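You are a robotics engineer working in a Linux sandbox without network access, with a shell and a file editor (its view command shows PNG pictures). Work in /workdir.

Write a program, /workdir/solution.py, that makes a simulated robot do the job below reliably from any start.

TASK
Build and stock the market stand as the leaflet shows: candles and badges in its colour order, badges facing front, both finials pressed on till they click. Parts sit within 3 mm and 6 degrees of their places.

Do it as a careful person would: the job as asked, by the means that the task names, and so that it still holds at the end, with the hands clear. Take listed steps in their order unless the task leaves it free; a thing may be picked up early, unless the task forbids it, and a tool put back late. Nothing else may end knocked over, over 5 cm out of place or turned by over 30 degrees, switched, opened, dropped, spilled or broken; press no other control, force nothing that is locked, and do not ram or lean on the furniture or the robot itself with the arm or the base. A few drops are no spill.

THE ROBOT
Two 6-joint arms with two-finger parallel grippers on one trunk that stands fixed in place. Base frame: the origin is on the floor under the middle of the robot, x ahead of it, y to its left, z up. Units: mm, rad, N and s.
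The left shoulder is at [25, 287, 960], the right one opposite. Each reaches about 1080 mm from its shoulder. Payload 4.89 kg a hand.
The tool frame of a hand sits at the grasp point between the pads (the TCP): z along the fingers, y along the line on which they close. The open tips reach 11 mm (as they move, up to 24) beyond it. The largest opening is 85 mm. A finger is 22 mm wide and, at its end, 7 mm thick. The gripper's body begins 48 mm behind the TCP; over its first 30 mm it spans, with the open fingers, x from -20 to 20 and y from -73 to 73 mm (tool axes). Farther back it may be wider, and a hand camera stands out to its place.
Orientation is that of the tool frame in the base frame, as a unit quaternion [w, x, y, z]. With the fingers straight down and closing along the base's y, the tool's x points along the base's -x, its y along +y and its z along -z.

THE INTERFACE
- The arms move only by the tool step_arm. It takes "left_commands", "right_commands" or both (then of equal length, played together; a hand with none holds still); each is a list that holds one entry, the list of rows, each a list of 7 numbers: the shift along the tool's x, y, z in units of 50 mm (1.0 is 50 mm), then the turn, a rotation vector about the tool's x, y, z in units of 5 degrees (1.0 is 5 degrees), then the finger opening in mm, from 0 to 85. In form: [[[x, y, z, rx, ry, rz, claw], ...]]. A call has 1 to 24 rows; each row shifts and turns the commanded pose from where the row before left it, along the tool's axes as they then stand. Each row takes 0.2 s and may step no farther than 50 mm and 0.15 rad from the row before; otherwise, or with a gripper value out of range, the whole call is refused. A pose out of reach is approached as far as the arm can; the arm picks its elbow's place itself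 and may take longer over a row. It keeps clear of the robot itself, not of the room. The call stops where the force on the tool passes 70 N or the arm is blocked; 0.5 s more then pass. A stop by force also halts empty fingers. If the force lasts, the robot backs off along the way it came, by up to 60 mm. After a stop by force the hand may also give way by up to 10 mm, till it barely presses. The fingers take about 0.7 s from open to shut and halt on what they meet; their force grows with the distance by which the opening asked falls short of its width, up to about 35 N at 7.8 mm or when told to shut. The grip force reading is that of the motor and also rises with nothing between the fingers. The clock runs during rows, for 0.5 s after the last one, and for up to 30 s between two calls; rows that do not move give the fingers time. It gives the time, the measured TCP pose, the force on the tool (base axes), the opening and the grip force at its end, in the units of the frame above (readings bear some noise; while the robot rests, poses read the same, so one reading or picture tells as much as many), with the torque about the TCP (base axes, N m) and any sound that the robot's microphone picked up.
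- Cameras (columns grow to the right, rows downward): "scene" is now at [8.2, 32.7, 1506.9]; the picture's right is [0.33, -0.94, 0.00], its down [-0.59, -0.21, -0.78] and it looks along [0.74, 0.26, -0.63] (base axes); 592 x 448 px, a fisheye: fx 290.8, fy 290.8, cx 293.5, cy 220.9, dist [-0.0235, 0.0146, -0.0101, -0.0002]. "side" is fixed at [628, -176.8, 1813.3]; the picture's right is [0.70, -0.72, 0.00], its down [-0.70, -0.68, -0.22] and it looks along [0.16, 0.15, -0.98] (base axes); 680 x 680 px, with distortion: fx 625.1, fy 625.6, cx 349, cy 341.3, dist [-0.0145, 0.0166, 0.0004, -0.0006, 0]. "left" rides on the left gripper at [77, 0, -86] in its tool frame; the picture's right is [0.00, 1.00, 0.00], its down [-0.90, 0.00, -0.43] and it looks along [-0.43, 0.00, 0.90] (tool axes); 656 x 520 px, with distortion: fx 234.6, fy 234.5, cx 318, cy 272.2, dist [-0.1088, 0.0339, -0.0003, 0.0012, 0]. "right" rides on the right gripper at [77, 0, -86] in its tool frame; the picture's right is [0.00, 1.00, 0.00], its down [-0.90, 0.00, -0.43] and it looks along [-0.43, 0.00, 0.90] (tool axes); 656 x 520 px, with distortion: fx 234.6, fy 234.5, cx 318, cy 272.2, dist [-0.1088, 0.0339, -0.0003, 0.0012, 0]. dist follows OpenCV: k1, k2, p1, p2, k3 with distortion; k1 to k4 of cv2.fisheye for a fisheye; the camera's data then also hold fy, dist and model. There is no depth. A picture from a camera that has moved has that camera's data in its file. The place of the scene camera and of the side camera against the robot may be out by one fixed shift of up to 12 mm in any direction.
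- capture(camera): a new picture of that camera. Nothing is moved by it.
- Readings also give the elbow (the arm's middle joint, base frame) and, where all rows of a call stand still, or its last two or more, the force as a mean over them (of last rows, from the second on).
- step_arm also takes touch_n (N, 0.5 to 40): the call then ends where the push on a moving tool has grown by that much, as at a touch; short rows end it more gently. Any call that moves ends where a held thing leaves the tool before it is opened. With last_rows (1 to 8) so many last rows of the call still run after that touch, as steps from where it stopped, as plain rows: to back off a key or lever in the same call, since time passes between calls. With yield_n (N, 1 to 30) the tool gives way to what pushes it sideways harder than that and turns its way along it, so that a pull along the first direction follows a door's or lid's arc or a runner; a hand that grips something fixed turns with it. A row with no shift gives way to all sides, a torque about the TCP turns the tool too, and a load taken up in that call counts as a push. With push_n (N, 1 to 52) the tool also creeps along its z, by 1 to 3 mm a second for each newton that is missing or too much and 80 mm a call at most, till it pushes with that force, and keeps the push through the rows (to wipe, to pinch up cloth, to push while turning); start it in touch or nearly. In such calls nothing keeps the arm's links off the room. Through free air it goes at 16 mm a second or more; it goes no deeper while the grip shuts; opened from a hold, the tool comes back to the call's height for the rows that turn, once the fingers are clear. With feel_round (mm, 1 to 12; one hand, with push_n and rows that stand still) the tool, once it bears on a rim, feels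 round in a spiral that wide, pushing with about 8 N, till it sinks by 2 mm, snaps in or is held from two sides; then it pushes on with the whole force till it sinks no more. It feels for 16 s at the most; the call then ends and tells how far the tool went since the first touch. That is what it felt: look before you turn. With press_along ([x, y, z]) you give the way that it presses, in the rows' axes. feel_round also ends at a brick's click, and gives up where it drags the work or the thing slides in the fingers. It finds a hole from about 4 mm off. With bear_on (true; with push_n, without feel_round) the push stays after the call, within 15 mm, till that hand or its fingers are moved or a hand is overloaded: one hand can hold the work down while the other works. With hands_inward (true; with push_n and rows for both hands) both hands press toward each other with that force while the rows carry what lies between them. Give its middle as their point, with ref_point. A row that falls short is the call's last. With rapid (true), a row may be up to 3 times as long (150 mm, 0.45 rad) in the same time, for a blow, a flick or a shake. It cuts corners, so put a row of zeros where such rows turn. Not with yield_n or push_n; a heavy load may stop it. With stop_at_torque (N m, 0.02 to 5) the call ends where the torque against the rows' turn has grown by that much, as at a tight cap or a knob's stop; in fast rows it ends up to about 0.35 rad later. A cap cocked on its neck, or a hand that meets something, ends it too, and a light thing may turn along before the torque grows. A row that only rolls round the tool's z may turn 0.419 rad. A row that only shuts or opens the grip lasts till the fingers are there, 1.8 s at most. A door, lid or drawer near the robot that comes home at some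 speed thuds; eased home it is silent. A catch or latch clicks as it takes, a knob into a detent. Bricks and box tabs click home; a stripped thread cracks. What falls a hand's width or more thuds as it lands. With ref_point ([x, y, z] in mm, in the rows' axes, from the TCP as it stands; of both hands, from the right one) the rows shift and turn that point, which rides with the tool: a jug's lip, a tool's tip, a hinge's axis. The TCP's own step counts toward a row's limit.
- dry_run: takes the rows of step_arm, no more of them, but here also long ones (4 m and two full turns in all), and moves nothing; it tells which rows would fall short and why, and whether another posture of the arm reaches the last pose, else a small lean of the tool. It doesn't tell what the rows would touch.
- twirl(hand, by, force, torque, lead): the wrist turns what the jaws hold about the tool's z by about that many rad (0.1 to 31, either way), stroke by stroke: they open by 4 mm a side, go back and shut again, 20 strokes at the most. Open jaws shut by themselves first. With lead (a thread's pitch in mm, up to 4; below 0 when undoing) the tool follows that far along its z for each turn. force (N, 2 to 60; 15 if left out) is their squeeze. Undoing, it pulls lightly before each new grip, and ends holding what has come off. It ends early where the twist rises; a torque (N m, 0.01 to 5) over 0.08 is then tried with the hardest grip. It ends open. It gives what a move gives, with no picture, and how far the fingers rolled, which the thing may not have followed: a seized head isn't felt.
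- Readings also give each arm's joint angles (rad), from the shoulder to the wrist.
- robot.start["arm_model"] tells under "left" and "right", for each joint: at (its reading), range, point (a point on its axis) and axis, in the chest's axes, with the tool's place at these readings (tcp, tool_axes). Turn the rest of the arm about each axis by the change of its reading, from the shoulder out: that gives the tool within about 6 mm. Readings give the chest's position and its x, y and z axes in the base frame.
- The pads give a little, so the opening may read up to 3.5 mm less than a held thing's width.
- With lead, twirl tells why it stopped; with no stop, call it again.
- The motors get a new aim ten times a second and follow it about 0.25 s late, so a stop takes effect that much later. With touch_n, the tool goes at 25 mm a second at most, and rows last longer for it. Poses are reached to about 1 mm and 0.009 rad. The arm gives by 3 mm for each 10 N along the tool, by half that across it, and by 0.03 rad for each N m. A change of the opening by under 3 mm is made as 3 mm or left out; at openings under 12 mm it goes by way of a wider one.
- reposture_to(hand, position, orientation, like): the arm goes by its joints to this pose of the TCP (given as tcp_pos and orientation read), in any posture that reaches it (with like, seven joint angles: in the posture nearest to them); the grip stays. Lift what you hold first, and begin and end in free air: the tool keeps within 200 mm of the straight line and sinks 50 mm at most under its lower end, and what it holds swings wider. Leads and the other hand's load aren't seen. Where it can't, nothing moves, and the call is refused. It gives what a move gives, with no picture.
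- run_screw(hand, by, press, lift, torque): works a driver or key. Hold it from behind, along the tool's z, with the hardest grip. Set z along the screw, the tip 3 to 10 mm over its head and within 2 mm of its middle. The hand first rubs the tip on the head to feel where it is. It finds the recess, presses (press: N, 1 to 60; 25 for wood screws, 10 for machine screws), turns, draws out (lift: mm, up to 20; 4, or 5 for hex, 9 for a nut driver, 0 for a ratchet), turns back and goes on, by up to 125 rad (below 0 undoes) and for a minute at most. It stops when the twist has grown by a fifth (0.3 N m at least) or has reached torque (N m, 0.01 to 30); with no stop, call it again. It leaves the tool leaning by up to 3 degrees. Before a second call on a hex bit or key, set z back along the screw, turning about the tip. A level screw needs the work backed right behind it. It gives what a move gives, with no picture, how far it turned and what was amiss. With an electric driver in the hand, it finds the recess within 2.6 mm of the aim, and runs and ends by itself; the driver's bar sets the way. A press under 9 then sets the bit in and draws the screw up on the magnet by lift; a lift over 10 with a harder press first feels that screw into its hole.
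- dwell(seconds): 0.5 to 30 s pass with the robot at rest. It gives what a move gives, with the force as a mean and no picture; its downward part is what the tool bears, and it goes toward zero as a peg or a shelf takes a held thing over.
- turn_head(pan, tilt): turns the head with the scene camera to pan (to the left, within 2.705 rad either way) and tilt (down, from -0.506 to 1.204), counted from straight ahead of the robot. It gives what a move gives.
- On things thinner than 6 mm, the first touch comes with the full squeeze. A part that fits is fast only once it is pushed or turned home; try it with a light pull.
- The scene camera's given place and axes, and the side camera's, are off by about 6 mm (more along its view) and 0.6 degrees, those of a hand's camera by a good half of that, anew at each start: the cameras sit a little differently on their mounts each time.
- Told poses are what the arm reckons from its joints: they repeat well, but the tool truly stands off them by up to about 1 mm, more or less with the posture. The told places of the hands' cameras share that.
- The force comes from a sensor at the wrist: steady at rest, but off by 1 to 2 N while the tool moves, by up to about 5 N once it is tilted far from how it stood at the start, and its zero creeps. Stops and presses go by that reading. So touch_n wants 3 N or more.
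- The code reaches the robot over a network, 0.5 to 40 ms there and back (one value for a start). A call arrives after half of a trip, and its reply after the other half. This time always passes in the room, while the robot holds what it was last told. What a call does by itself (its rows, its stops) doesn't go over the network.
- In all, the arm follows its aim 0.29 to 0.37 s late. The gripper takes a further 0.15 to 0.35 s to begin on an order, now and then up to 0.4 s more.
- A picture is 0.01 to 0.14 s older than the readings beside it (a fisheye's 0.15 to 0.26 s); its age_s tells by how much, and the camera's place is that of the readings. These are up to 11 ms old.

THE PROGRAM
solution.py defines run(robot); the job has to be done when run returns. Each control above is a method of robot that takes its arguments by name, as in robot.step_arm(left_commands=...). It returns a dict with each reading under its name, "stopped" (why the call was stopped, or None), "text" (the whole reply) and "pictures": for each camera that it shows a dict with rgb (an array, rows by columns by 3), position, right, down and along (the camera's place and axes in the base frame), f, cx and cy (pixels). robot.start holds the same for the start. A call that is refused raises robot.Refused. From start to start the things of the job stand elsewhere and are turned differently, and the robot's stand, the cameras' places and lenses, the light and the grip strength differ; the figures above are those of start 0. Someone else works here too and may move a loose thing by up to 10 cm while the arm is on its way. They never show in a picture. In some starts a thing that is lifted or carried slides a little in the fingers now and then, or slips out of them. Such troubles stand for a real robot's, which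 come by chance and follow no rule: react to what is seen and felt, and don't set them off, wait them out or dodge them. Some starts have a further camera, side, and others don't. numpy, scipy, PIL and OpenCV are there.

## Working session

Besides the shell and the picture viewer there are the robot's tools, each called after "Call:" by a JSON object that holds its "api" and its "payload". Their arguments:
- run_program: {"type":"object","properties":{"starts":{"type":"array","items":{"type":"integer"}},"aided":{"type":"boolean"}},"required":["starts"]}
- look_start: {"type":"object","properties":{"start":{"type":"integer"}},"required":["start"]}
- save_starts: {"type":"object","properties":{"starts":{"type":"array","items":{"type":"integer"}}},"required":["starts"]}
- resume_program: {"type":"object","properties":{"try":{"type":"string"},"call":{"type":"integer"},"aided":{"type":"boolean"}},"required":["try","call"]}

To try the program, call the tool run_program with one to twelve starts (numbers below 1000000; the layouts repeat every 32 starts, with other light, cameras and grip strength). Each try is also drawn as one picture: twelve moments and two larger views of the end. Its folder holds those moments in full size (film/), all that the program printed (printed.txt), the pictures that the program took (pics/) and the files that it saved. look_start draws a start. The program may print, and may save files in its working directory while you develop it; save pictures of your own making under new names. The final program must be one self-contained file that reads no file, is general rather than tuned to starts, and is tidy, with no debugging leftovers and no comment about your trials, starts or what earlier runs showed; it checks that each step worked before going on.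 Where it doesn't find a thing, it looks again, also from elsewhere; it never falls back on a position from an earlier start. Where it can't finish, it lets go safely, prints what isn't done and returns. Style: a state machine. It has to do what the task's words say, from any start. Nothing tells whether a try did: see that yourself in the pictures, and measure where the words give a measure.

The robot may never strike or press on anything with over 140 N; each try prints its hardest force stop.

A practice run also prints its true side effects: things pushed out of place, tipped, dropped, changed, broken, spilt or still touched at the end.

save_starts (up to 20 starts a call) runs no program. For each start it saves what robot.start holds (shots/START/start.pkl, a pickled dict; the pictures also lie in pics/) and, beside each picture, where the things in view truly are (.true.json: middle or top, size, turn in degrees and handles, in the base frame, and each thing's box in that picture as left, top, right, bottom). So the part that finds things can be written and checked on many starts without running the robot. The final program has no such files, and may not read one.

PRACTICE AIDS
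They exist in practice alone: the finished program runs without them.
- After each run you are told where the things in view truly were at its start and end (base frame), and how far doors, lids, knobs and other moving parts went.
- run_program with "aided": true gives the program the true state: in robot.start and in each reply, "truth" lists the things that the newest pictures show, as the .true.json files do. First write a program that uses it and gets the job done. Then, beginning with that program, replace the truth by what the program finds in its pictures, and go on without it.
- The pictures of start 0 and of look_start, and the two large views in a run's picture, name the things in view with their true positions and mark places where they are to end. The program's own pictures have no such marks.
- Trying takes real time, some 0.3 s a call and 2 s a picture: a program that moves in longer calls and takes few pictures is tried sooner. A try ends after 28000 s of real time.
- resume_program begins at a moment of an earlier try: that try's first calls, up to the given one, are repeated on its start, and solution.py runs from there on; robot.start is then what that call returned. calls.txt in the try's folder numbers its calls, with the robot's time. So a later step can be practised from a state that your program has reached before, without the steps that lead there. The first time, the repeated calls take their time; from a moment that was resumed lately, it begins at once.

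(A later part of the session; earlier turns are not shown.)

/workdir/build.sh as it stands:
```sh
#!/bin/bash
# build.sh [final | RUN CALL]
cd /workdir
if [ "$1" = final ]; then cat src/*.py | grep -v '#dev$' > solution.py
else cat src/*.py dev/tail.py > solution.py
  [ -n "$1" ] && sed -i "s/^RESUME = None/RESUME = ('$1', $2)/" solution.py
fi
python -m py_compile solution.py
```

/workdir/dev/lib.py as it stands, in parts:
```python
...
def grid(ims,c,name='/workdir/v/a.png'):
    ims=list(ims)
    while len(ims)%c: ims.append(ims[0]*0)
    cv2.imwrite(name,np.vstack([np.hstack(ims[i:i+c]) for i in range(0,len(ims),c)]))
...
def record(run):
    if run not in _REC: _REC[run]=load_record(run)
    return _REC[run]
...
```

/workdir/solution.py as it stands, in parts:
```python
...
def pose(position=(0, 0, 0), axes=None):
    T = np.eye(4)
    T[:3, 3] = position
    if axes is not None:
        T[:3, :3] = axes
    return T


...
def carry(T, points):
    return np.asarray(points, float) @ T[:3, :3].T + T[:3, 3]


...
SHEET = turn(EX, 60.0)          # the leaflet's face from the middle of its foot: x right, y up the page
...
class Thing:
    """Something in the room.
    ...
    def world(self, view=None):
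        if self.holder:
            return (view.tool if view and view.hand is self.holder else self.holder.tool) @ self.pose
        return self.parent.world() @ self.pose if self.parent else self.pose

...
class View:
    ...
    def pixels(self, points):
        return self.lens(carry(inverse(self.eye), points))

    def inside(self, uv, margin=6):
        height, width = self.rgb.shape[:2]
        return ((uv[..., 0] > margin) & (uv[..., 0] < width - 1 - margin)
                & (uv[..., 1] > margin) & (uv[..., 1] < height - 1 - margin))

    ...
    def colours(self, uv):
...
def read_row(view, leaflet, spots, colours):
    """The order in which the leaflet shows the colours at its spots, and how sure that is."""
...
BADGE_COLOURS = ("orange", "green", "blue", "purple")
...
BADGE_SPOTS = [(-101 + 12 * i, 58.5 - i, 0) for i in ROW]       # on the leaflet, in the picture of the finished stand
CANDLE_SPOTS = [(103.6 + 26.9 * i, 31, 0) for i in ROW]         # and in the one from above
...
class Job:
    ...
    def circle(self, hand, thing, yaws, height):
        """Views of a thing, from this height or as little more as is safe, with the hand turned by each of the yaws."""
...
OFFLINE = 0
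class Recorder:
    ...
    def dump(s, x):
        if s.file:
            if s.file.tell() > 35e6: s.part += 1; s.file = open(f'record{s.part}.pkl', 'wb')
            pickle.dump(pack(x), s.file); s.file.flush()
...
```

View /workdir/v/a.png

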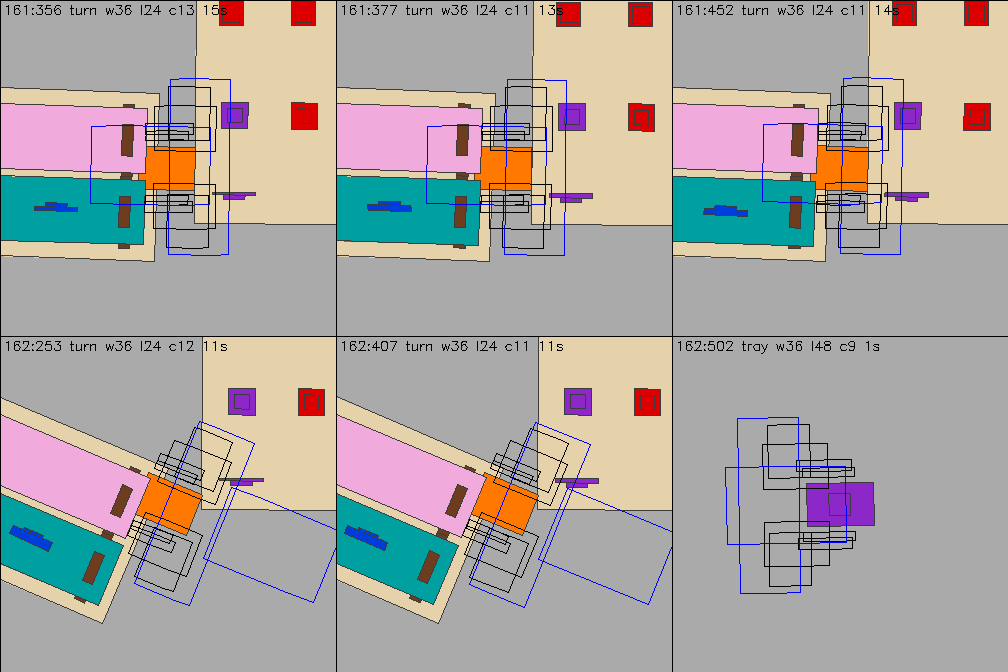

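```bash
cd /workdir; ./build.sh && python /tmp/fake.py | tail -1; df -h /workdir | tail -1
```

```text
The stand is built and stocked.
/dev/vda        252G  7.5G   74G  10% /
```

Call:
{"api": "run_program", "payload": {"starts": [168,169,170,171,172,173,174,175,176,177,178,179]}}

```text
start 168: the program ran to its end; ended at 875 s after 620 calls; force stops 0; side effects: none; picture: runs/018_start168/film.png
truly, at the start (base frame, mm): stall stand base middle [857.0, -38.0, 750.0], turned -167.0 degrees; stepped side middle [950.0, -340.0, 794.0], turned -90.0 degrees; stepped side middle [950.0, -395.0, 794.0], turned -90.0 degrees; badge shelf middle [828.0, 252.0, 762.0], turned -13.0 degrees; candle shelf middle [848.0, 339.0, 762.0], turned -13.0 degrees; badge card middle [757.0, -276.0, 772.0], turned -90.0 degrees; badge card middle [757.0, -392.0, 772.0], turned -90.0 degrees; badge card middle [757.0, -218.0, 772.0], turned -90.0 degrees; badge card middle [757.0, -334.0, 772.0], turned -90.0 degrees; stall candle middle [825.0, -334.0, 786.0], turned -90.0 degrees; stall candle middle [825.0, -218.0, 786.0], turned -90.0 degrees; stall candle middle [825.0, -392.0, 786.0], turned -90.0 degrees; stall candle middle [825.0, -276.0, 786.0], turned -90.0 degrees; sign post middle [995.0, -215.0, 809.0], turned -90.0 degrees; sign post middle [995.0, -275.0, 809.0], turned -90.0 degrees; stall sign middle [812.0, 178.0, 774.0], turned -13.0 degrees
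truly, at the end (base frame, mm): stall stand base middle [718.0, -18.0, 750.0], turned -88.0 degrees; stepped side middle [714.0, 107.0, 798.0], turned -88.0 degrees; stepped side middle [723.0, -143.0, 798.0], turned -88.0 degrees; badge shelf middle [749.0, -18.0, 838.0], turned -88.0 degrees; candle shelf middle [688.0, -19.0, 802.0], turned -88.0 degrees; badge card middle [743.0, 48.0, 863.0], turned -88.0 degrees; badge card middle [744.0, 4.0, 863.0], turned -88.0 degrees; badge card middle [746.0, -40.0, 863.0], turned -88.0 degrees; badge card middle [747.0, -84.0, 863.0], turned -88.0 degrees; stall candle middle [686.0, 61.0, 802.0], turned -74.0 degrees; stall candle middle [686.0, 7.0, 802.0], turned -73.0 degrees; stall candle middle [688.0, -47.0, 802.0], turned -58.0 degrees; stall candle middle [690.0, -101.0, 802.0], turned -73.0 degrees; sign post middle [752.0, -117.0, 896.0], turned -73.0 degrees; sign post middle [746.0, 83.0, 896.0], turned -44.0 degrees; stall sign middle [749.0, -17.0, 932.0], turned -88.0 degrees
The leaflet shows the badges blue, orange, purple, green and the candles yellow, purple, green, red.
cream sign: the part does not go in
The stand is built and stocked.
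{'calls': 620, 't': 874.9, 'pics': 122} 1255 56

start 169: the program ran to its end; ended at 963 s after 710 calls; force stops 0; side effects: none; picture: runs/018_start169/film.png
truly, at the start (base frame, mm): stall stand base middle [722.0, 108.0, 750.0], turned 170.0 degrees; stepped side middle [890.0, -303.0, 794.0], turned -93.0 degrees; stepped side middle [887.0, -358.0, 794.0], turned -93.0 degrees; badge shelf middle [800.0, 340.0, 762.0], turned 0.0 degrees; candle shelf middle [800.0, 430.0, 762.0], turned 0.0 degrees; badge card middle [700.0, -229.0, 772.0], turned -93.0 degrees; badge card middle [694.0, -345.0, 772.0], turned -93.0 degrees; badge card middle [703.0, -171.0, 772.0], turned -93.0 degrees; badge card middle [697.0, -287.0, 772.0], turned -93.0 degrees; stall candle middle [765.0, -291.0, 786.0], turned -93.0 degrees; stall candle middle [771.0, -175.0, 786.0], turned -93.0 degrees; stall candle middle [762.0, -348.0, 786.0], turned -93.0 degrees; stall candle middle [768.0, -233.0, 786.0], turned -93.0 degrees; sign post middle [941.0, -180.0, 809.0], turned -93.0 degrees; sign post middle [938.0, -240.0, 809.0], turned -93.0 degrees; stall sign middle [793.0, 274.0, 774.0], turned -6.0 degrees
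truly, at the end (base frame, mm): stall stand base middle [743.0, 47.0, 750.0], turned -101.0 degrees; stepped side middle [768.0, 169.0, 798.0], turned -101.0 degrees; stepped side middle [720.0, -76.0, 798.0], turned -101.0 degrees; badge shelf middle [774.0, 41.0, 838.0], turned -101.0 degrees; candle shelf middle [714.0, 53.0, 802.0], turned -101.0 degrees; badge card middle [782.0, 106.0, 863.0], turned -101.0 degrees; badge card middle [774.0, 62.0, 863.0], turned -101.0 degrees; badge card middle [766.0, 19.0, 863.0], turned -101.0 degrees; badge card middle [757.0, -24.0, 863.0], turned -101.0 degrees; stall candle middle [729.0, 132.0, 802.0], turned -86.0 degrees; stall candle middle [719.0, 79.0, 802.0], turned -71.0 degrees; stall candle middle [709.0, 26.0, 802.0], turned -71.0 degrees; stall candle middle [698.0, -27.0, 802.0], turned -71.0 degrees; sign post middle [755.0, -58.0, 896.0], turned -56.0 degrees; sign post middle [792.0, 139.0, 896.0], turned -56.0 degrees; stall sign middle [774.0, 41.0, 932.0], turned -101.0 degrees
The leaflet shows the badges blue, orange, purple, green and the candles yellow, purple, green, red.
blue badge: the part does not go in
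The stand is built and stocked.
{'calls': 710, 't': 962.5, 'pics': 132} 1346 59

start 170: the program ran to its end; ended at 924 s after 653 calls; force stops 0; side effects: none; picture: runs/018_start170/film.png
truly, at the start (base frame, mm): stall stand base middle [787.0, 26.0, 750.0], turned 29.0 degrees; stepped side middle [900.0, -290.0, 794.0], turned -90.0 degrees; stepped side middle [900.0, -345.0, 794.0], turned -90.0 degrees; badge shelf middle [799.0, 327.0, 762.0], turned 1.0 degrees; candle shelf middle [843.0, 407.0, 762.0], turned 177.0 degrees; badge card middle [707.0, -226.0, 772.0], turned -90.0 degrees; badge card middle [707.0, -342.0, 772.0], turned -90.0 degrees; badge card middle [707.0, -168.0, 772.0], turned -90.0 degrees; badge card middle [707.0, -284.0, 772.0], turned -90.0 degrees; stall candle middle [775.0, -284.0, 786.0], turned -90.0 degrees; stall candle middle [775.0, -168.0, 786.0], turned -90.0 degrees; stall candle middle [775.0, -342.0, 786.0], turned -90.0 degrees; stall candle middle [775.0, -226.0, 786.0], turned -90.0 degrees; sign post middle [945.0, -165.0, 809.0], turned -90.0 degrees; sign post middle [945.0, -225.0, 809.0], turned -90.0 degrees; stall sign middle [801.0, 252.0, 774.0], turned 1.0 degrees
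truly, at the end (base frame, mm): stall stand base middle [748.0, 13.0, 750.0], turned 2.0 degrees; stepped side middle [623.0, 10.0, 798.0], turned 2.0 degrees; stepped side middle [873.0, 17.0, 798.0], turned 2.0 degrees; badge shelf middle [746.0, 44.0, 838.0], turned 1.0 degrees; candle shelf middle [749.0, -17.0, 802.0], turned -178.0 degrees; badge card middle [680.0, 38.0, 863.0], turned 1.0 degrees; badge card middle [724.0, 39.0, 863.0], turned 1.0 degrees; badge card middle [768.0, 40.0, 863.0], turned 1.0 degrees; badge card middle [812.0, 41.0, 863.0], turned 1.0 degrees; stall candle middle [667.0, -20.0, 802.0], turned -28.0 degrees; stall candle middle [722.0, -19.0, 802.0], turned 2.0 degrees; stall candle middle [775.0, -18.0, 802.0], turned -13.0 degrees; stall candle middle [829.0, -16.0, 802.0], turned -13.0 degrees; sign post middle [847.0, 46.0, 896.0], turned -77.0 degrees; sign post middle [646.0, 41.0, 896.0], turned -89.0 degrees; stall sign middle [747.0, 43.0, 932.0], turned 1.0 degrees
The leaflet shows the badges blue, orange, purple, green and the candles yellow, purple, green, red.
green candle: the part does not go in
The stand is built and stocked.
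{'calls': 653, 't': 924.5, 'pics': 129} 1317 71

start 171: the program ran to its end; ended at 836 s after 587 calls; force stops 0; side effects: none; picture: runs/018_start171/film.png
truly, at the start (base frame, mm): stall stand base middle [815.0, 48.0, 750.0], turned -73.0 degrees; stepped side middle [900.0, -290.0, 794.0], turned -90.0 degrees; stepped side middle [900.0, -345.0, 794.0], turned -90.0 degrees; badge shelf middle [829.0, 325.0, 762.0], turned 180.0 degrees; candle shelf middle [800.0, 430.0, 762.0], turned 0.0 degrees; badge card middle [707.0, -226.0, 772.0], turned -90.0 degrees; badge card middle [707.0, -342.0, 772.0], turned -90.0 degrees; badge card middle [707.0, -168.0, 772.0], turned -90.0 degrees; badge card middle [707.0, -284.0, 772.0], turned -90.0 degrees; stall candle middle [775.0, -284.0, 786.0], turned -90.0 degrees; stall candle middle [775.0, -168.0, 786.0], turned -90.0 degrees; stall candle middle [775.0, -342.0, 786.0], turned -90.0 degrees; stall candle middle [775.0, -226.0, 786.0], turned -90.0 degrees; sign post middle [945.0, -165.0, 809.0], turned -90.0 degrees; sign post middle [945.0, -225.0, 809.0], turned -90.0 degrees; stall sign middle [800.0, 265.0, 774.0], turned 0.0 degrees
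truly, at the end (base frame, mm): stall stand base middle [815.0, 48.0, 750.0], turned -73.0 degrees; stepped side middle [780.0, 168.0, 798.0], turned -73.0 degrees; stepped side middle [852.0, -71.0, 798.0], turned -73.0 degrees; badge shelf middle [845.0, 57.0, 838.0], turned 107.0 degrees; candle shelf middle [787.0, 40.0, 802.0], turned -73.0 degrees; badge card middle [822.0, 119.0, 863.0], turned -73.0 degrees; badge card middle [835.0, 76.0, 863.0], turned -73.0 degrees; badge card middle [847.0, 35.0, 863.0], turned -73.0 degrees; badge card middle [860.0, -8.0, 863.0], turned -73.0 degrees; stall candle middle [763.0, 117.0, 802.0], turned -58.0 degrees; stall candle middle [778.0, 66.0, 802.0], turned -73.0 degrees; stall candle middle [794.0, 14.0, 802.0], turned -73.0 degrees; stall candle middle [809.0, -38.0, 802.0], turned -73.0 degrees; sign post middle [874.0, -39.0, 896.0], turned -58.0 degrees; sign post middle [816.0, 152.0, 896.0], turned -44.0 degrees; stall sign middle [845.0, 57.0, 932.0], turned -73.0 degrees
The leaflet shows the badges blue, orange, purple, green and the candles yellow, purple, green, red.
The stand is built and stocked.
{'calls': 587, 't': 835.9, 'pics': 116} 1156 53

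start 172: the program ran to its end; ended at 873 s after 597 calls; force stops 0; side effects: none; picture: runs/018_start172/film.png
truly, at the start (base frame, mm): stall stand base middle [771.0, 106.0, 750.0], turned -121.0 degrees; stepped side middle [900.0, -240.0, 794.0], turned -90.0 degrees; stepped side middle [900.0, -295.0, 794.0], turned -90.0 degrees; badge shelf middle [800.0, 390.0, 762.0], turned 0.0 degrees; candle shelf middle [800.0, 480.0, 762.0], turned 0.0 degrees; badge card middle [707.0, -176.0, 772.0], turned -90.0 degrees; badge card middle [707.0, -292.0, 772.0], turned -90.0 degrees; badge card middle [707.0, -118.0, 772.0], turned -90.0 degrees; badge card middle [707.0, -234.0, 772.0], turned -90.0 degrees; stall candle middle [775.0, -234.0, 786.0], turned -90.0 degrees; stall candle middle [775.0, -118.0, 786.0], turned -90.0 degrees; stall candle middle [775.0, -292.0, 786.0], turned -90.0 degrees; stall candle middle [775.0, -176.0, 786.0], turned -90.0 degrees; sign post middle [945.0, -115.0, 809.0], turned -90.0 degrees; sign post middle [945.0, -175.0, 809.0], turned -90.0 degrees; stall sign middle [693.0, 316.0, 773.0], turned 7.0 degrees
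truly, at the end (base frame, mm): stall stand base middle [689.0, 91.0, 750.0], turned -85.0 degrees; stepped side middle [702.0, -33.0, 798.0], turned -85.0 degrees; stepped side middle [678.0, 216.0, 798.0], turned -85.0 degrees; badge shelf middle [720.0, 94.0, 838.0], turned -84.0 degrees; candle shelf middle [660.0, 88.0, 802.0], turned -84.0 degrees; badge card middle [709.0, 160.0, 863.0], turned -84.0 degrees; badge card middle [714.0, 115.0, 863.0], turned -84.0 degrees; badge card middle [718.0, 72.0, 863.0], turned -84.0 degrees; badge card middle [722.0, 28.0, 863.0], turned -84.0 degrees; stall candle middle [652.0, 168.0, 802.0], turned -57.0 degrees; stall candle middle [656.0, 115.0, 802.0], turned -69.0 degrees; stall candle middle [661.0, 60.0, 802.0], turned -69.0 degrees; stall candle middle [667.0, 7.0, 802.0], turned -85.0 degrees; sign post middle [730.0, -5.0, 896.0], turned -55.0 degrees; sign post middle [710.0, 194.0, 896.0], turned -39.0 degrees; stall sign middle [719.0, 95.0, 932.0], turned -84.0 degrees
The leaflet shows the badges blue, orange, purple, green and the candles yellow, purple, green, red.
at the start: the base is not where it was
pink candle shelf: the part slipped out of the fingers
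The stand is built and stocked.
{'calls': 597, 't': 873.0, 'pics': 132} 1183 75

start 173: the program ran to its end; ended at 800 s after 587 calls; force stops 0; side effects: none; picture: runs/018_start173/film.png
truly, at the start (base frame, mm): stall stand base middle [791.0, 1.0, 750.0], turned -136.0 degrees; stepped side middle [900.0, -340.0, 794.0], turned -90.0 degrees; stepped side middle [900.0, -395.0, 794.0], turned -90.0 degrees; badge shelf middle [800.0, 290.0, 762.0], turned 0.0 degrees; candle shelf middle [800.0, 380.0, 762.0], turned 0.0 degrees; badge card middle [707.0, -276.0, 772.0], turned -90.0 degrees; badge card middle [707.0, -392.0, 772.0], turned -90.0 degrees; badge card middle [707.0, -218.0, 772.0], turned -90.0 degrees; badge card middle [707.0, -334.0, 772.0], turned -90.0 degrees; stall candle middle [775.0, -334.0, 786.0], turned -90.0 degrees; stall candle middle [775.0, -218.0, 786.0], turned -90.0 degrees; stall candle middle [775.0, -392.0, 786.0], turned -90.0 degrees; stall candle middle [775.0, -276.0, 786.0], turned -90.0 degrees; sign post middle [945.0, -215.0, 809.0], turned -90.0 degrees; sign post middle [945.0, -275.0, 809.0], turned -90.0 degrees; stall sign middle [800.0, 215.0, 774.0], turned 0.0 degrees
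truly, at the end (base frame, mm): stall stand base middle [699.0, -2.0, 750.0], turned -95.0 degrees; stepped side middle [711.0, 123.0, 798.0], turned -95.0 degrees; stepped side middle [689.0, -126.0, 798.0], turned -95.0 degrees; badge shelf middle [730.0, -5.0, 838.0], turned -95.0 degrees; candle shelf middle [670.0, 1.0, 802.0], turned -95.0 degrees; badge card middle [732.0, 61.0, 863.0], turned -95.0 degrees; badge card middle [728.0, 17.0, 863.0], turned -95.0 degrees; badge card middle [724.0, -27.0, 863.0], turned -95.0 degrees; badge card middle [720.0, -71.0, 863.0], turned -95.0 degrees; stall candle middle [676.0, 82.0, 802.0], turned -80.0 degrees; stall candle middle [672.0, 29.0, 802.0], turned -80.0 degrees; stall candle middle [666.0, -26.0, 802.0], turned -65.0 degrees; stall candle middle [661.0, -80.0, 802.0], turned -80.0 degrees; sign post middle [721.0, -105.0, 896.0], turned -35.0 degrees; sign post middle [739.0, 95.0, 896.0], turned -50.0 degrees; stall sign middle [730.0, -5.0, 932.0], turned -95.0 degrees
The leaflet shows the badges blue, orange, purple, green and the candles yellow, purple, green, red.
The stand is built and stocked.
{'calls': 587, 't': 799.5, 'pics': 118} 1103 54

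start 174: the program ran to its end; ended at 841 s after 580 calls; force stops 0; side effects: none; picture: runs/018_start174/film.png
truly, at the start (base frame, mm): stall stand base middle [860.0, 88.0, 750.0], turned 7.0 degrees; stepped side middle [983.0, -294.0, 794.0], turned -90.0 degrees; stepped side middle [982.0, -349.0, 794.0], turned -90.0 degrees; badge shelf middle [889.0, 310.0, 762.0], turned -7.0 degrees; candle shelf middle [901.0, 399.0, 762.0], turned -7.0 degrees; badge card middle [790.0, -229.0, 772.0], turned -90.0 degrees; badge card middle [790.0, -345.0, 772.0], turned -90.0 degrees; badge card middle [791.0, -171.0, 772.0], turned -90.0 degrees; badge card middle [790.0, -287.0, 772.0], turned -90.0 degrees; stall candle middle [858.0, -287.0, 786.0], turned -90.0 degrees; stall candle middle [859.0, -171.0, 786.0], turned -90.0 degrees; stall candle middle [857.0, -345.0, 786.0], turned -90.0 degrees; stall candle middle [858.0, -229.0, 786.0], turned -90.0 degrees; sign post middle [1029.0, -170.0, 809.0], turned -90.0 degrees; sign post middle [1028.0, -230.0, 809.0], turned -90.0 degrees; stall sign middle [836.0, 238.0, 771.0], turned 179.0 degrees
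truly, at the end (base frame, mm): stall stand base middle [783.0, 28.0, 750.0], turned -92.0 degrees; stepped side middle [789.0, 153.0, 798.0], turned -92.0 degrees; stepped side middle [779.0, -97.0, 798.0], turned -92.0 degrees; badge shelf middle [814.0, 27.0, 838.0], turned -92.0 degrees; candle shelf middle [754.0, 29.0, 802.0], turned -92.0 degrees; badge card middle [811.0, 48.0, 863.0], turned -92.0 degrees; badge card middle [809.0, 4.0, 863.0], turned -92.0 degrees; badge card middle [808.0, -39.0, 863.0], turned -92.0 degrees; badge card middle [813.0, 92.0, 863.0], turned -92.0 degrees; stall candle middle [756.0, 110.0, 802.0], turned -85.0 degrees; stall candle middle [754.0, 56.0, 802.0], turned -63.0 degrees; stall candle middle [752.0, 2.0, 802.0], turned -77.0 degrees; stall candle middle [750.0, -52.0, 802.0], turned -77.0 degrees; sign post middle [810.0, -73.0, 896.0], turned -62.0 degrees; sign post middle [818.0, 127.0, 896.0], turned -54.0 degrees; stall sign middle [815.0, 27.0, 932.0], turned 88.0 degrees
The leaflet shows the badges green, blue, orange, purple and the candles yellow, purple, green, red.
The stand is built and stocked.
{'calls': 580, 't': 840.8, 'pics': 118} 1140 52

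start 175: the program ran to its end; ended at 940 s after 651 calls; force stops 0; side effects: none; picture: runs/018_start175/film.png
truly, at the start (base frame, mm): stall stand base middle [856.0, 25.0, 750.0], turned 174.0 degrees; stepped side middle [950.0, -290.0, 794.0], turned -90.0 degrees; stepped side middle [950.0, -345.0, 794.0], turned -90.0 degrees; badge shelf middle [946.0, 308.0, 762.0], turned -6.0 degrees; candle shelf middle [864.0, 421.0, 762.0], turned -9.0 degrees; badge card middle [757.0, -226.0, 772.0], turned -90.0 degrees; badge card middle [757.0, -342.0, 772.0], turned -90.0 degrees; badge card middle [757.0, -168.0, 772.0], turned -90.0 degrees; badge card middle [757.0, -284.0, 772.0], turned -90.0 degrees; stall candle middle [825.0, -284.0, 786.0], turned -90.0 degrees; stall candle middle [825.0, -168.0, 786.0], turned -90.0 degrees; stall candle middle [825.0, -342.0, 786.0], turned -90.0 degrees; stall candle middle [825.0, -226.0, 786.0], turned -90.0 degrees; sign post middle [995.0, -165.0, 809.0], turned -90.0 degrees; sign post middle [995.0, -225.0, 809.0], turned -90.0 degrees; stall sign middle [828.0, 229.0, 768.0], turned -17.0 degrees
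truly, at the end (base frame, mm): stall stand base middle [738.0, 43.0, 750.0], turned -98.0 degrees; stepped side middle [756.0, 167.0, 798.0], turned -98.0 degrees; stepped side middle [722.0, -81.0, 798.0], turned -98.0 degrees; badge shelf middle [769.0, 38.0, 838.0], turned -98.0 degrees; candle shelf middle [709.0, 47.0, 802.0], turned -98.0 degrees; badge card middle [774.0, 104.0, 863.0], turned -98.0 degrees; badge card middle [768.0, 60.0, 863.0], turned -98.0 degrees; badge card middle [762.0, 17.0, 863.0], turned -98.0 degrees; badge card middle [756.0, -27.0, 863.0], turned -98.0 degrees; stall candle middle [720.0, 128.0, 802.0], turned -83.0 degrees; stall candle middle [713.0, 74.0, 802.0], turned -83.0 degrees; stall candle middle [705.0, 21.0, 802.0], turned -83.0 degrees; stall candle middle [697.0, -34.0, 802.0], turned -68.0 degrees; sign post middle [756.0, -61.0, 896.0], turned -82.0 degrees; sign post middle [782.0, 137.0, 896.0], turned -38.0 degrees; stall sign middle [769.0, 39.0, 932.0], turned 82.0 degrees
The leaflet shows the badges blue, orange, purple, green and the candles yellow, purple, green, red.
cream sign: no grip reaches both the part and its place
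cream sign: no grip reaches both the part and its place
The stand is built and stocked.
{'calls': 651, 't': 940.0, 'pics': 135} 1325 95

start 176: the program ran to its end; ended at 891 s after 611 calls; force stops 0; side effects: none; picture: runs/018_start176/film.png
truly, at the start (base frame, mm): stall stand base middle [822.0, 106.0, 750.0], turned 178.0 degrees; stepped side middle [950.0, -190.0, 794.0], turned -90.0 degrees; stepped side middle [950.0, -245.0, 794.0], turned -90.0 degrees; badge shelf middle [850.0, 440.0, 762.0], turned 0.0 degrees; candle shelf middle [793.0, 538.0, 762.0], turned -177.0 degrees; badge card middle [757.0, -126.0, 772.0], turned -90.0 degrees; badge card middle [757.0, -242.0, 772.0], turned -90.0 degrees; badge card middle [757.0, -68.0, 772.0], turned -90.0 degrees; badge card middle [757.0, -184.0, 772.0], turned -90.0 degrees; stall candle middle [825.0, -184.0, 786.0], turned -90.0 degrees; stall candle middle [825.0, -68.0, 786.0], turned -90.0 degrees; stall candle middle [825.0, -242.0, 786.0], turned -90.0 degrees; stall candle middle [825.0, -126.0, 786.0], turned -90.0 degrees; sign post middle [995.0, -65.0, 809.0], turned -90.0 degrees; sign post middle [995.0, -125.0, 809.0], turned -90.0 degrees; stall sign middle [850.0, 365.0, 774.0], turned 0.0 degrees
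truly, at the end (base frame, mm): stall stand base middle [718.0, 127.0, 750.0], turned -90.0 degrees; stepped side middle [718.0, 2.0, 798.0], turned -90.0 degrees; stepped side middle [720.0, 252.0, 798.0], turned -91.0 degrees; badge shelf middle [749.0, 127.0, 838.0], turned -90.0 degrees; candle shelf middle [689.0, 127.0, 802.0], turned 90.0 degrees; badge card middle [746.0, 193.0, 863.0], turned -90.0 degrees; badge card middle [746.0, 148.0, 863.0], turned -90.0 degrees; badge card middle [745.0, 104.0, 863.0], turned -90.0 degrees; badge card middle [745.0, 60.0, 863.0], turned -90.0 degrees; stall candle middle [689.0, 207.0, 802.0], turned -60.0 degrees; stall candle middle [688.0, 153.0, 802.0], turned -61.0 degrees; stall candle middle [689.0, 99.0, 802.0], turned -61.0 degrees; stall candle middle [688.0, 46.0, 802.0], turned -90.0 degrees; sign post middle [749.0, 26.0, 896.0], turned -90.0 degrees; sign post middle [750.0, 227.0, 896.0], turned -59.0 degrees; stall sign middle [749.0, 127.0, 932.0], turned -90.0 degrees
The leaflet shows the badges blue, orange, purple, green and the candles yellow, purple, green, red.
brown side: the side is not where it was
The stand is built and stocked.
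{'calls': 611, 't': 891.4, 'pics': 128} 1212 62

start 177: the program ran to its end; ended at 826 s after 578 calls; force stops 0; side effects: none; picture: runs/018_start177/film.png
truly, at the start (base frame, mm): stall stand base middle [772.0, -7.0, 750.0], turned -12.0 degrees; stepped side middle [900.0, -348.0, 794.0], turned -91.0 degrees; stepped side middle [899.0, -403.0, 794.0], turned -91.0 degrees; badge shelf middle [775.0, 255.0, 762.0], turned -24.0 degrees; candle shelf middle [812.0, 337.0, 762.0], turned -24.0 degrees; badge card middle [709.0, -279.0, 772.0], turned -91.0 degrees; badge card middle [706.0, -395.0, 772.0], turned -91.0 degrees; badge card middle [711.0, -221.0, 772.0], turned -91.0 degrees; badge card middle [708.0, -337.0, 772.0], turned -91.0 degrees; stall candle middle [776.0, -339.0, 786.0], turned -91.0 degrees; stall candle middle [779.0, -223.0, 786.0], turned -91.0 degrees; stall candle middle [774.0, -397.0, 786.0], turned -91.0 degrees; stall candle middle [777.0, -281.0, 786.0], turned -91.0 degrees; sign post middle [949.0, -224.0, 809.0], turned -91.0 degrees; sign post middle [947.0, -284.0, 809.0], turned -91.0 degrees; stall sign middle [744.0, 187.0, 774.0], turned -24.0 degrees
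truly, at the end (base frame, mm): stall stand base middle [772.0, -8.0, 750.0], turned -12.0 degrees; stepped side middle [651.0, 19.0, 798.0], turned -12.0 degrees; stepped side middle [895.0, -34.0, 798.0], turned -12.0 degrees; badge shelf middle [779.0, 22.0, 838.0], turned -12.0 degrees; candle shelf middle [767.0, -37.0, 802.0], turned -12.0 degrees; badge card middle [713.0, 33.0, 863.0], turned -12.0 degrees; badge card middle [756.0, 23.0, 863.0], turned -12.0 degrees; badge card middle [799.0, 14.0, 863.0], turned -12.0 degrees; badge card middle [842.0, 5.0, 863.0], turned -12.0 degrees; stall candle middle [687.0, -19.0, 802.0], turned -27.0 degrees; stall candle middle [740.0, -32.0, 802.0], turned -12.0 degrees; stall candle middle [792.0, -43.0, 802.0], turned 2.0 degrees; stall candle middle [845.0, -54.0, 802.0], turned -27.0 degrees; sign post middle [877.0, 2.0, 896.0], turned -88.0 degrees; sign post middle [681.0, 44.0, 896.0], turned -85.0 degrees; stall sign middle [779.0, 23.0, 932.0], turned -12.0 degrees
The leaflet shows the badges blue, orange, purple, green and the candles yellow, purple, green, red.
red finial: the finial is not where it was
The stand is built and stocked.
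{'calls': 578, 't': 826.4, 'pics': 124} 1132 68

start 178: the program ran to its end; ended at 811 s after 577 calls; force stops 0; side effects: none; picture: runs/018_start178/film.png
truly, at the start (base frame, mm): stall stand base middle [851.0, 20.0, 750.0], turned 141.0 degrees; stepped side middle [950.0, -340.0, 794.0], turned -90.0 degrees; stepped side middle [950.0, -395.0, 794.0], turned -90.0 degrees; badge shelf middle [850.0, 290.0, 762.0], turned 0.0 degrees; candle shelf middle [850.0, 380.0, 762.0], turned 0.0 degrees; badge card middle [757.0, -276.0, 772.0], turned -90.0 degrees; badge card middle [757.0, -392.0, 772.0], turned -90.0 degrees; badge card middle [757.0, -218.0, 772.0], turned -90.0 degrees; badge card middle [757.0, -334.0, 772.0], turned -90.0 degrees; stall candle middle [825.0, -334.0, 786.0], turned -90.0 degrees; stall candle middle [825.0, -218.0, 786.0], turned -90.0 degrees; stall candle middle [825.0, -392.0, 786.0], turned -90.0 degrees; stall candle middle [825.0, -276.0, 786.0], turned -90.0 degrees; sign post middle [995.0, -215.0, 809.0], turned -90.0 degrees; sign post middle [995.0, -275.0, 809.0], turned -90.0 degrees; stall sign middle [769.0, 222.0, 774.0], turned -173.0 degrees
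truly, at the end (base frame, mm): stall stand base middle [779.0, -1.0, 750.0], turned -104.0 degrees; stepped side middle [811.0, 120.0, 798.0], turned -104.0 degrees; stepped side middle [749.0, -122.0, 798.0], turned -104.0 degrees; badge shelf middle [809.0, -8.0, 838.0], turned -104.0 degrees; candle shelf middle [750.0, 6.0, 802.0], turned -104.0 degrees; badge card middle [822.0, 56.0, 863.0], turned -104.0 degrees; badge card middle [811.0, 14.0, 863.0], turned -104.0 degrees; badge card middle [800.0, -29.0, 863.0], turned -104.0 degrees; badge card middle [789.0, -72.0, 863.0], turned -104.0 degrees; stall candle middle [770.0, 84.0, 802.0], turned -89.0 degrees; stall candle middle [756.0, 32.0, 802.0], turned -89.0 degrees; stall candle middle [743.0, -20.0, 802.0], turned -74.0 degrees; stall candle middle [730.0, -73.0, 802.0], turned -89.0 degrees; sign post middle [784.0, -105.0, 896.0], turned -90.0 degrees; sign post middle [834.0, 88.0, 896.0], turned -59.0 degrees; stall sign middle [810.0, -8.0, 932.0], turned 75.0 degrees
The leaflet shows the badges blue, orange, purple, green and the candles yellow, purple, green, red.
The stand is built and stocked.
{'calls': 577, 't': 810.5, 'pics': 118} 1101 54

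start 179: the program ran to its end; ended at 846 s after 627 calls; force stops 0; side effects: none; picture: runs/018_start179/film.png
truly, at the start (base frame, mm): stall stand base middle [781.0, -75.0, 750.0], turned -162.0 degrees; stepped side middle [900.0, -390.0, 794.0], turned -90.0 degrees; stepped side middle [900.0, -445.0, 794.0], turned -90.0 degrees; badge shelf middle [802.0, 201.0, 762.0], turned -7.0 degrees; candle shelf middle [813.0, 290.0, 762.0], turned -7.0 degrees; badge card middle [707.0, -326.0, 772.0], turned -90.0 degrees; badge card middle [707.0, -442.0, 772.0], turned -90.0 degrees; badge card middle [707.0, -268.0, 772.0], turned -90.0 degrees; badge card middle [707.0, -384.0, 772.0], turned -90.0 degrees; stall candle middle [775.0, -384.0, 786.0], turned -90.0 degrees; stall candle middle [775.0, -268.0, 786.0], turned -90.0 degrees; stall candle middle [775.0, -442.0, 786.0], turned -90.0 degrees; stall candle middle [775.0, -326.0, 786.0], turned -90.0 degrees; sign post middle [945.0, -265.0, 809.0], turned -90.0 degrees; sign post middle [945.0, -325.0, 809.0], turned -90.0 degrees; stall sign middle [792.0, 126.0, 774.0], turned -7.0 degrees
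truly, at the end (base frame, mm): stall stand base middle [740.0, -109.0, 750.0], turned -163.0 degrees; stepped side middle [859.0, -73.0, 798.0], turned -163.0 degrees; stepped side middle [621.0, -147.0, 798.0], turned -163.0 degrees; badge shelf middle [749.0, -138.0, 838.0], turned 17.0 degrees; candle shelf middle [731.0, -81.0, 802.0], turned 17.0 degrees; badge card middle [810.0, -115.0, 863.0], turned -163.0 degrees; badge card middle [768.0, -128.0, 863.0], turned -163.0 degrees; badge card middle [727.0, -141.0, 863.0], turned -163.0 degrees; badge card middle [685.0, -154.0, 863.0], turned -163.0 degrees; stall candle middle [808.0, -56.0, 802.0], turned -147.0 degrees; stall candle middle [756.0, -72.0, 802.0], turned -133.0 degrees; stall candle middle [705.0, -87.0, 802.0], turned -118.0 degrees; stall candle middle [653.0, -104.0, 802.0], turned -134.0 degrees; sign post middle [844.0, -108.0, 896.0], turned -58.0 degrees; sign post middle [653.0, -168.0, 896.0], turned -72.0 degrees; stall sign middle [749.0, -138.0, 932.0], turned 17.0 degrees
The leaflet shows the badges blue, orange, purple, green and the candles yellow, purple, green, red.
at the start: the base is not where it was
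pink candle shelf: the part slipped out of the fingers
The stand is built and stocked.
{'calls': 627, 't': 845.6, 'pics': 128} 1189 55
```

```bash
cd /workdir; grep -h "leads\|find leaflet" runs/018_start*/log.txt | cut -c1-150; grep -h "leads" runs/01[0-7]*/log.txt | awk '{print $5}' | sort -n | head -12 | tr '\n' ' '; cat dev/lib.py | head -40; cat dev/t_read.py
```

```text
[17 19s p5] find leaflet 1.0 [1120.4 -135.   739.3] -81.4 0.1 0.98
[38 53s p12] leads 0.28 0.28 ['blue', 'orange', 'purple', 'green'] ['yellow', 'purple', 'green', 'red']
[16 17s p5] find leaflet 0.94 [1081.6   95.1  740.1] -98.9 0.1 0.96
[36 49s p12] leads 0.33 0.41 ['blue', 'orange', 'purple', 'green'] ['yellow', 'purple', 'green', 'red']
[17 17s p5] find leaflet 1.0 [1134.2   32.6  739.7] -89.4 0.2 0.95
[37 50s p12] leads 0.18 0.39 ['blue', 'orange', 'purple', 'green'] ['yellow', 'purple', 'green', 'red']
[16 17s p5] find leaflet 1.0 [1086.5   15.4  738.6] -86.3 0.3 0.94
[37 50s p12] leads 0.28 0.4 ['blue', 'orange', 'purple', 'green'] ['yellow', 'purple', 'green', 'red']
[16 15s p5] find leaflet 0.97 [1105.6  135.6  740.6] -99.7 0.1 0.96
[37 49s p12] leads 0.19 0.41 ['blue', 'orange', 'purple', 'green'] ['yellow', 'purple', 'green', 'red']
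[16 14s p5] find leaflet 0.97 [1086.   -88.   740.3] -84.6 0.1 0.99
[37 47s p12] leads 0.33 0.38 ['blue', 'orange', 'purple', 'green'] ['yellow', 'purple', 'green', 'red']
[16 18s p5] find leaflet 1.0 [1156.2   32.4  739.2] -99.4 0.3 0.94
[37 54s p12] leads 0.14 0.26 ['green', 'blue', 'orange', 'purple'] ['yellow', 'purple', 'green', 'red']
[16 15s p5] find leaflet 1.0 [1186.7   30.8  740.5] -82.7 0.1 0.94
[36 49s p12] leads 0.27 0.26 ['blue', 'orange', 'purple', 'green'] ['yellow', 'purple', 'green', 'red']
[16 15s p5] find leaflet 0.97 [1130.    83.3  739.7] -88.0 0.2 0.91
[37 50s p12] leads 0.23 0.41 ['blue', 'orange', 'purple', 'green'] ['yellow', 'purple', 'green', 'red']
[16 15s p5] find leaflet 0.97 [1123.6  -70.5  740.7] -83.4 0.2 0.98
[37 49s p12] leads 0.3 0.36 ['blue', 'orange', 'purple', 'green'] ['yellow', 'purple', 'green', 'red']
[16 16s p5] find leaflet 0.97 [1192.8 -151.7  739.1] -78.0 0.2 0.99
[37 50s p12] leads 0.34 0.15 ['blue', 'orange', 'purple', 'green'] ['yellow', 'purple', 'green', 'red']
[16 15s p5] find leaflet 1.0 [1082.6 -134.8  739. ] -91.0 0.1 0.94
[36 48s p12] leads 0.31 0.4 ['blue', 'orange', 'purple', 'green'] ['yellow', 'purple', 'green', 'red']
0.11 0.12 0.15 0.15 0.16 0.16 0.18 0.19 0.21 0.21 0.21 0.21 import glob,pickle,sys,os,json,time
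def source(skip=()): return ''.join(open(f).read() for f in sorted(glob.glob('/workdir/src/*.py')) if os.path.basename(f)[0] not in skip)
exec(compile(source(),'src','exec'))
np.set_printoptions(suppress=True,precision=2,linewidth=200)
class FakeRobot:
    def __init__(s,n): s.start=pickle.load(open(f'/workdir/shots/{n%32}/start.pkl','rb'))
def truth(n):
    th={}
    for f in glob.glob(f'/workdir/shots/{n%32}/pics/*.true.json'):
        for t in json.load(open(f))['things']: th[(t['name'],tuple(t['centre']))]=t
    return [th[k] for k in sorted(th)]
def draw(v,things,k=2,allt=None):
    im=cv2.resize(np.clip(v.rgb[:,:,::-1],0,255).astype(np.uint8),None,fx=k,fy=k,interpolation=cv2.INTER_CUBIC)
    for m in matches_of([v],things,allt or things,2):
        e,w,loc=m.errors()
        for p,ee in zip(v.lens(loc),e):
            c=(0,255,0) if abs(ee)<.5 else (0,200,255) if abs(ee)<1.2 else (0,0,255)
            cv2.circle(im,tuple(np.round(((p+.5)*k-.5)*8).astype(int)),7,c,-1,cv2.LINE_AA,3)
    return im
def grid(ims,c,name='/workdir/v/a.png'):
    ims=list(ims)
    while len(ims)%c: ims.append(ims[0]*0)
    cv2.imwrite(name,np.vstack([np.hstack(ims[i:i+c]) for i in range(0,len(ims),c)]))
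def P(x,y,z,yaw=0): return shift(x,y,z)@turn(EZ,yaw)
class R0:
    def __init__(s,st): s.start=st
SURV=[1,5,6,9,12,15,17,21,26,27,28,30]
def survey(n):
    st,sh=pickle.load(open(f'/workdir/runs/007_start{n}/shots.pkl','rb')); r=R0(st)
    H={k:Hand(r,k) for k in('left','right')}
    return H,[View(H[s['cam']],s,s['opening']) for s in sh]
KIND={'stall stand base':('base','wood'),'badge shelf':('badge shelf','teal'),'candle shelf':('candle shelf','pink'),'stall sign':('sign','cream')}
def true_things(n):
    out={}
    for t in truth(n):
        if t['name'] in KIND:
            k,c=KIND[t['name']]; x,y,z=t['centre']; T=P(x,y,z-t['size'][2]/2,t['yaw'])
            if k=='base': T=T@shift(0,1,0)
            out[k]=Thing(k,c,T); out[k].tilt=t['tilt']
    c=np.array([t['centre'] for t in truth(n) if t['name']=='stall candle']); yaw=[t['yaw'] for t in truth(n) if t['name']=='stall candle'][0]
exec(open('/workdir/dev/lib.py').read())
ims=[]
CS=[(x,31,0) for x in(63.5,90,117,144)]; BS=[(-119,60,0),(-107,59,0),(-95,58,0),(-83,57,0)]
for n in SURV:
    H,V=survey(n); T=true_things(n); B=T['base']
    fit([V[i] for i in(0,2,3,4,5)],{B:ON_TABLE},[B],(12,8,4,2,2),calibrate=True)
    vs=[V[1],V[6]]
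    pl=ColourMap(vs).places(SHAPES['leaflet'].marks,shift(z=740),np.arange(-140,-40,3.),2)
    L=Thing('leaflet','cream',pl[0][1]); p0=L.pose.copy()
    fit(vs,{L:(8,8,.3,.3,.05,4)},[L],(14,8,4,2))
    print(n,L.pose[:2,3],round(yaw_of(L.pose),1),round(agreement(vs,[L],[L]),2),read_row(V[6],L,CS,('red','yellow','green','purple')),read_row(V[6],L,BS,('orange','green','blue','purple')))
    X,Y=np.meshgrid(np.arange(-170,170,.5),np.arange(110,0,-.5)); p=carry(L.pose@SHEET,np.stack([X,Y,X*0],-1))
    im=np.clip(V[6].colours(V[6].pixels(p)),0,255)[:,:,::-1].astype(np.uint8).copy()
    for x,y,_ in CS+BS: cv2.circle(im,(int((x+170)*2),(110-y)*2),2,(255,255,255),-1)
    ims.append(im)
grid(ims,3)
```

View /workdir/runs/018_start174/film.png

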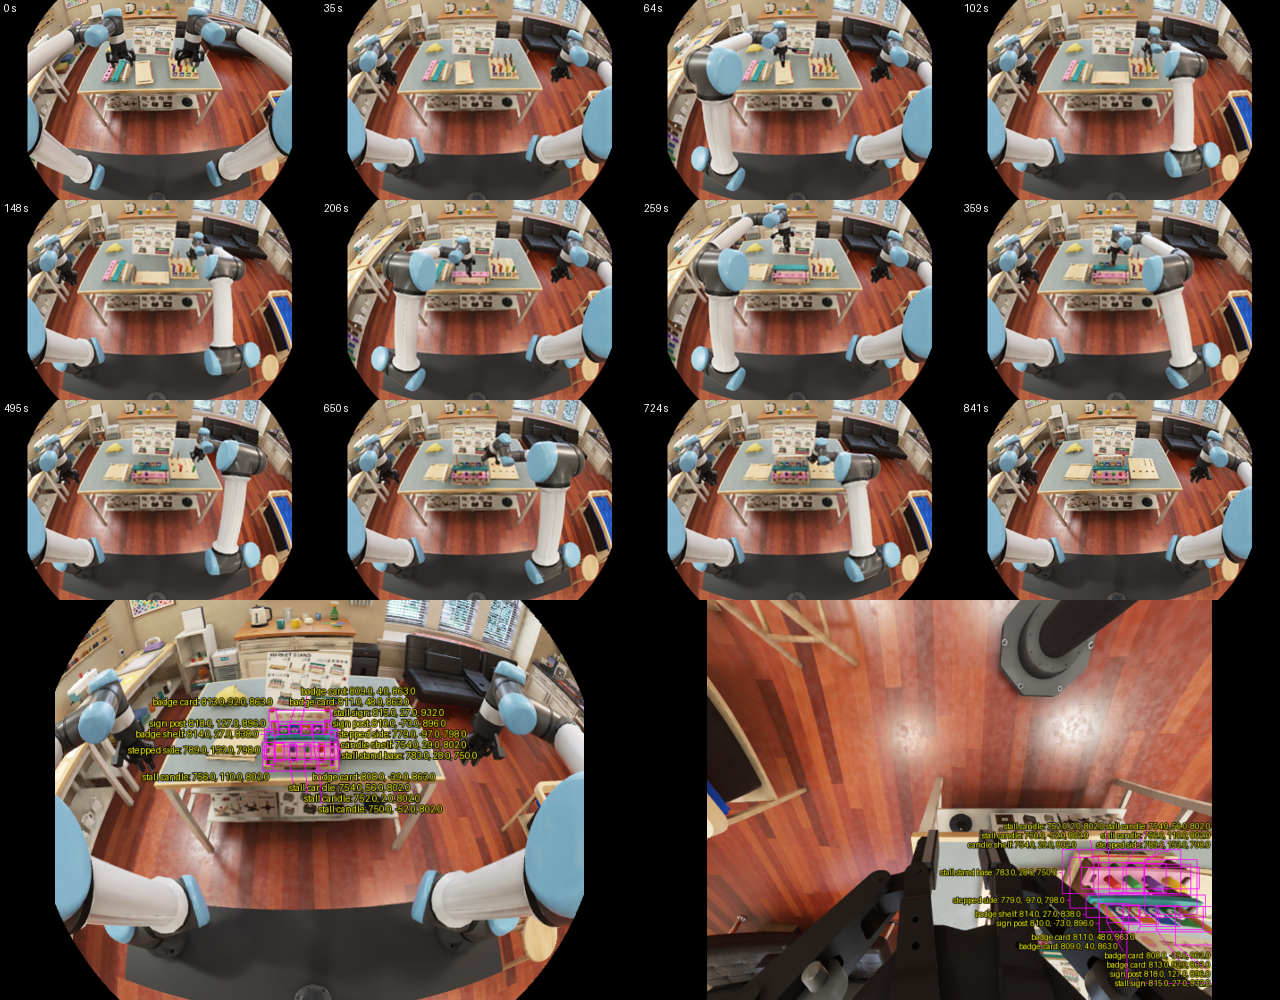

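```bash
cd /workdir; mkdir -p dev/lf; cat > dev/leafs.py <<'E'
# replay runs up to read_leaflet; dump leaflet pose and the views
import sys,pickle,os,numpy as np,glob
for run in sys.argv[1:]:
    run=os.path.basename(run)
    if os.path.exists(f'/workdir/dev/lf/{run}.pkl') or not os.path.exists(f'/workdir/runs/{run}/record.pkl'): continue
    G={'__name__':'sol'}; exec(compile(open(f'/workdir/runs/{run}/solution.py').read(),'sol','exec'),G)
    G['OFFLINE']=1; G['log']=lambda *a,**k:None; G['print']=lambda *a,**k:None
    rec=[]
    with open(f'/workdir/runs/{run}/record.pkl','rb') as f:
        try:
            for i in range(110): rec.append(pickle.load(f))
        except EOFError: pass
    rec[0]=G['unpack'](rec[0]); J=G['Job']; job=J(G['Recorder'](None,rec))
    def stop(s): raise SystemError('ok')
    J.read_leaflet=stop
    try: job.run()
    except SystemError as e:
        if str(e)!='ok': print(run,e); continue
    vs=[dict(eye=v.eye,tool=v.tool,rgb=np.float16(v.rgb),focal=v.focal,centre=v.centre,dist=v.dist,opening=v.opening,hand=v.hand.name) for v in job.views]
    pickle.dump((job.leaflet.pose,vs,[(t.kind,t.colour,t.world()) for t in job.things]),open(f'/workdir/dev/lf/{run}.pkl','wb'))
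E
time python dev/leafs.py 018_start174 018_start170 018_start172 018_start178
cat > dev/lf.py <<'E'
exec(open('/workdir/dev/lib.py').read()); OFFLINE=0; log=lambda *a,**k:None
class V2(View):
    eye=tool=None
    def __init__(s,d): s.__dict__.update(d); s.rgb=np.float32(s.rgb)
def leaf(run):
    T,vs,th=pickle.load(open(f'/workdir/dev/lf/{run}.pkl','rb')); return Thing('leaflet','cream',T),[V2(d) for d in vs],[Thing(*t) for t in th]
def rectify(v,L,xs=(-215,215),ys=(0,300),k=2):
    X,Y=np.meshgrid(np.arange(*xs,1/k),np.arange(ys[1],ys[0],-1/k)); p=carry(L.pose@SHEET,np.stack([X,Y,X*0],-1)); uv=v.pixels(p)
    return (np.clip(v.colours(uv),0,255)*v.inside(uv)[...,None])[:,:,::-1].astype(np.uint8).copy()
E
cat > /tmp/l1.py <<'E'
exec(open('/workdir/dev/lf.py').read())
L,vs,_=leaf('018_start174'); ims=[]
for i,v in enumerate(vs):
    r=read_row(v,L,BADGE_SPOTS,BADGE_COLOURS); print(i,r)
    if r[1]>0.01:
        im=rectify(v,L,ys=(0,120),k=1.5)
        for x,y,_ in BADGE_SPOTS+CANDLE_SPOTS: cv2.circle(im,(int((x+215)*1.5),int((120-y)*1.5)),1,(255,255,255),-1)
        cv2.putText(im,str(i),(3,14),0,.5,(0,0,255)); ims.append(im)
grid(ims,2)
E
python /tmp/l1.py; (python dev/leafs.py runs/01[0-2]_* > /tmp/lf1.txt 2>&1 &) ; (python dev/leafs.py runs/01[3-8]_* > /tmp/lf2.txt 2>&1 &)
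```

```text
0 (['orange', 'blue', 'purple', 'green'], np.float64(0.0))
1 (['blue', 'orange', 'purple', 'green'], np.float64(0.12311845283739775))
2 (['green', 'blue', 'orange', 'purple'], np.float64(0.07660189618074809))
3 (['orange', 'green', 'blue', 'purple'], np.float64(0.0))
4 (['orange', 'green', 'blue', 'purple'], np.float64(0.0))
5 (['green', 'blue', 'orange', 'purple'], np.float64(0.06724292496228645))
6 (['green', 'blue', 'orange', 'purple'], np.float64(0.0421721673570854))
7 (['orange', 'green', 'blue', 'purple'], np.float64(0.0))
8 (['orange', 'green', 'blue', 'purple'], np.float64(0.0))
9 (['orange', 'green', 'purple', 'blue'], np.float64(0.0))
10 (['green', 'blue', 'orange', 'purple'], np.float64(0.1441630699023464))
11 (['green', 'blue', 'orange', 'purple'], np.float64(0.13357707355201548))
real	0m43.293s
user	0m56.364s
sys	0m0.331s
```

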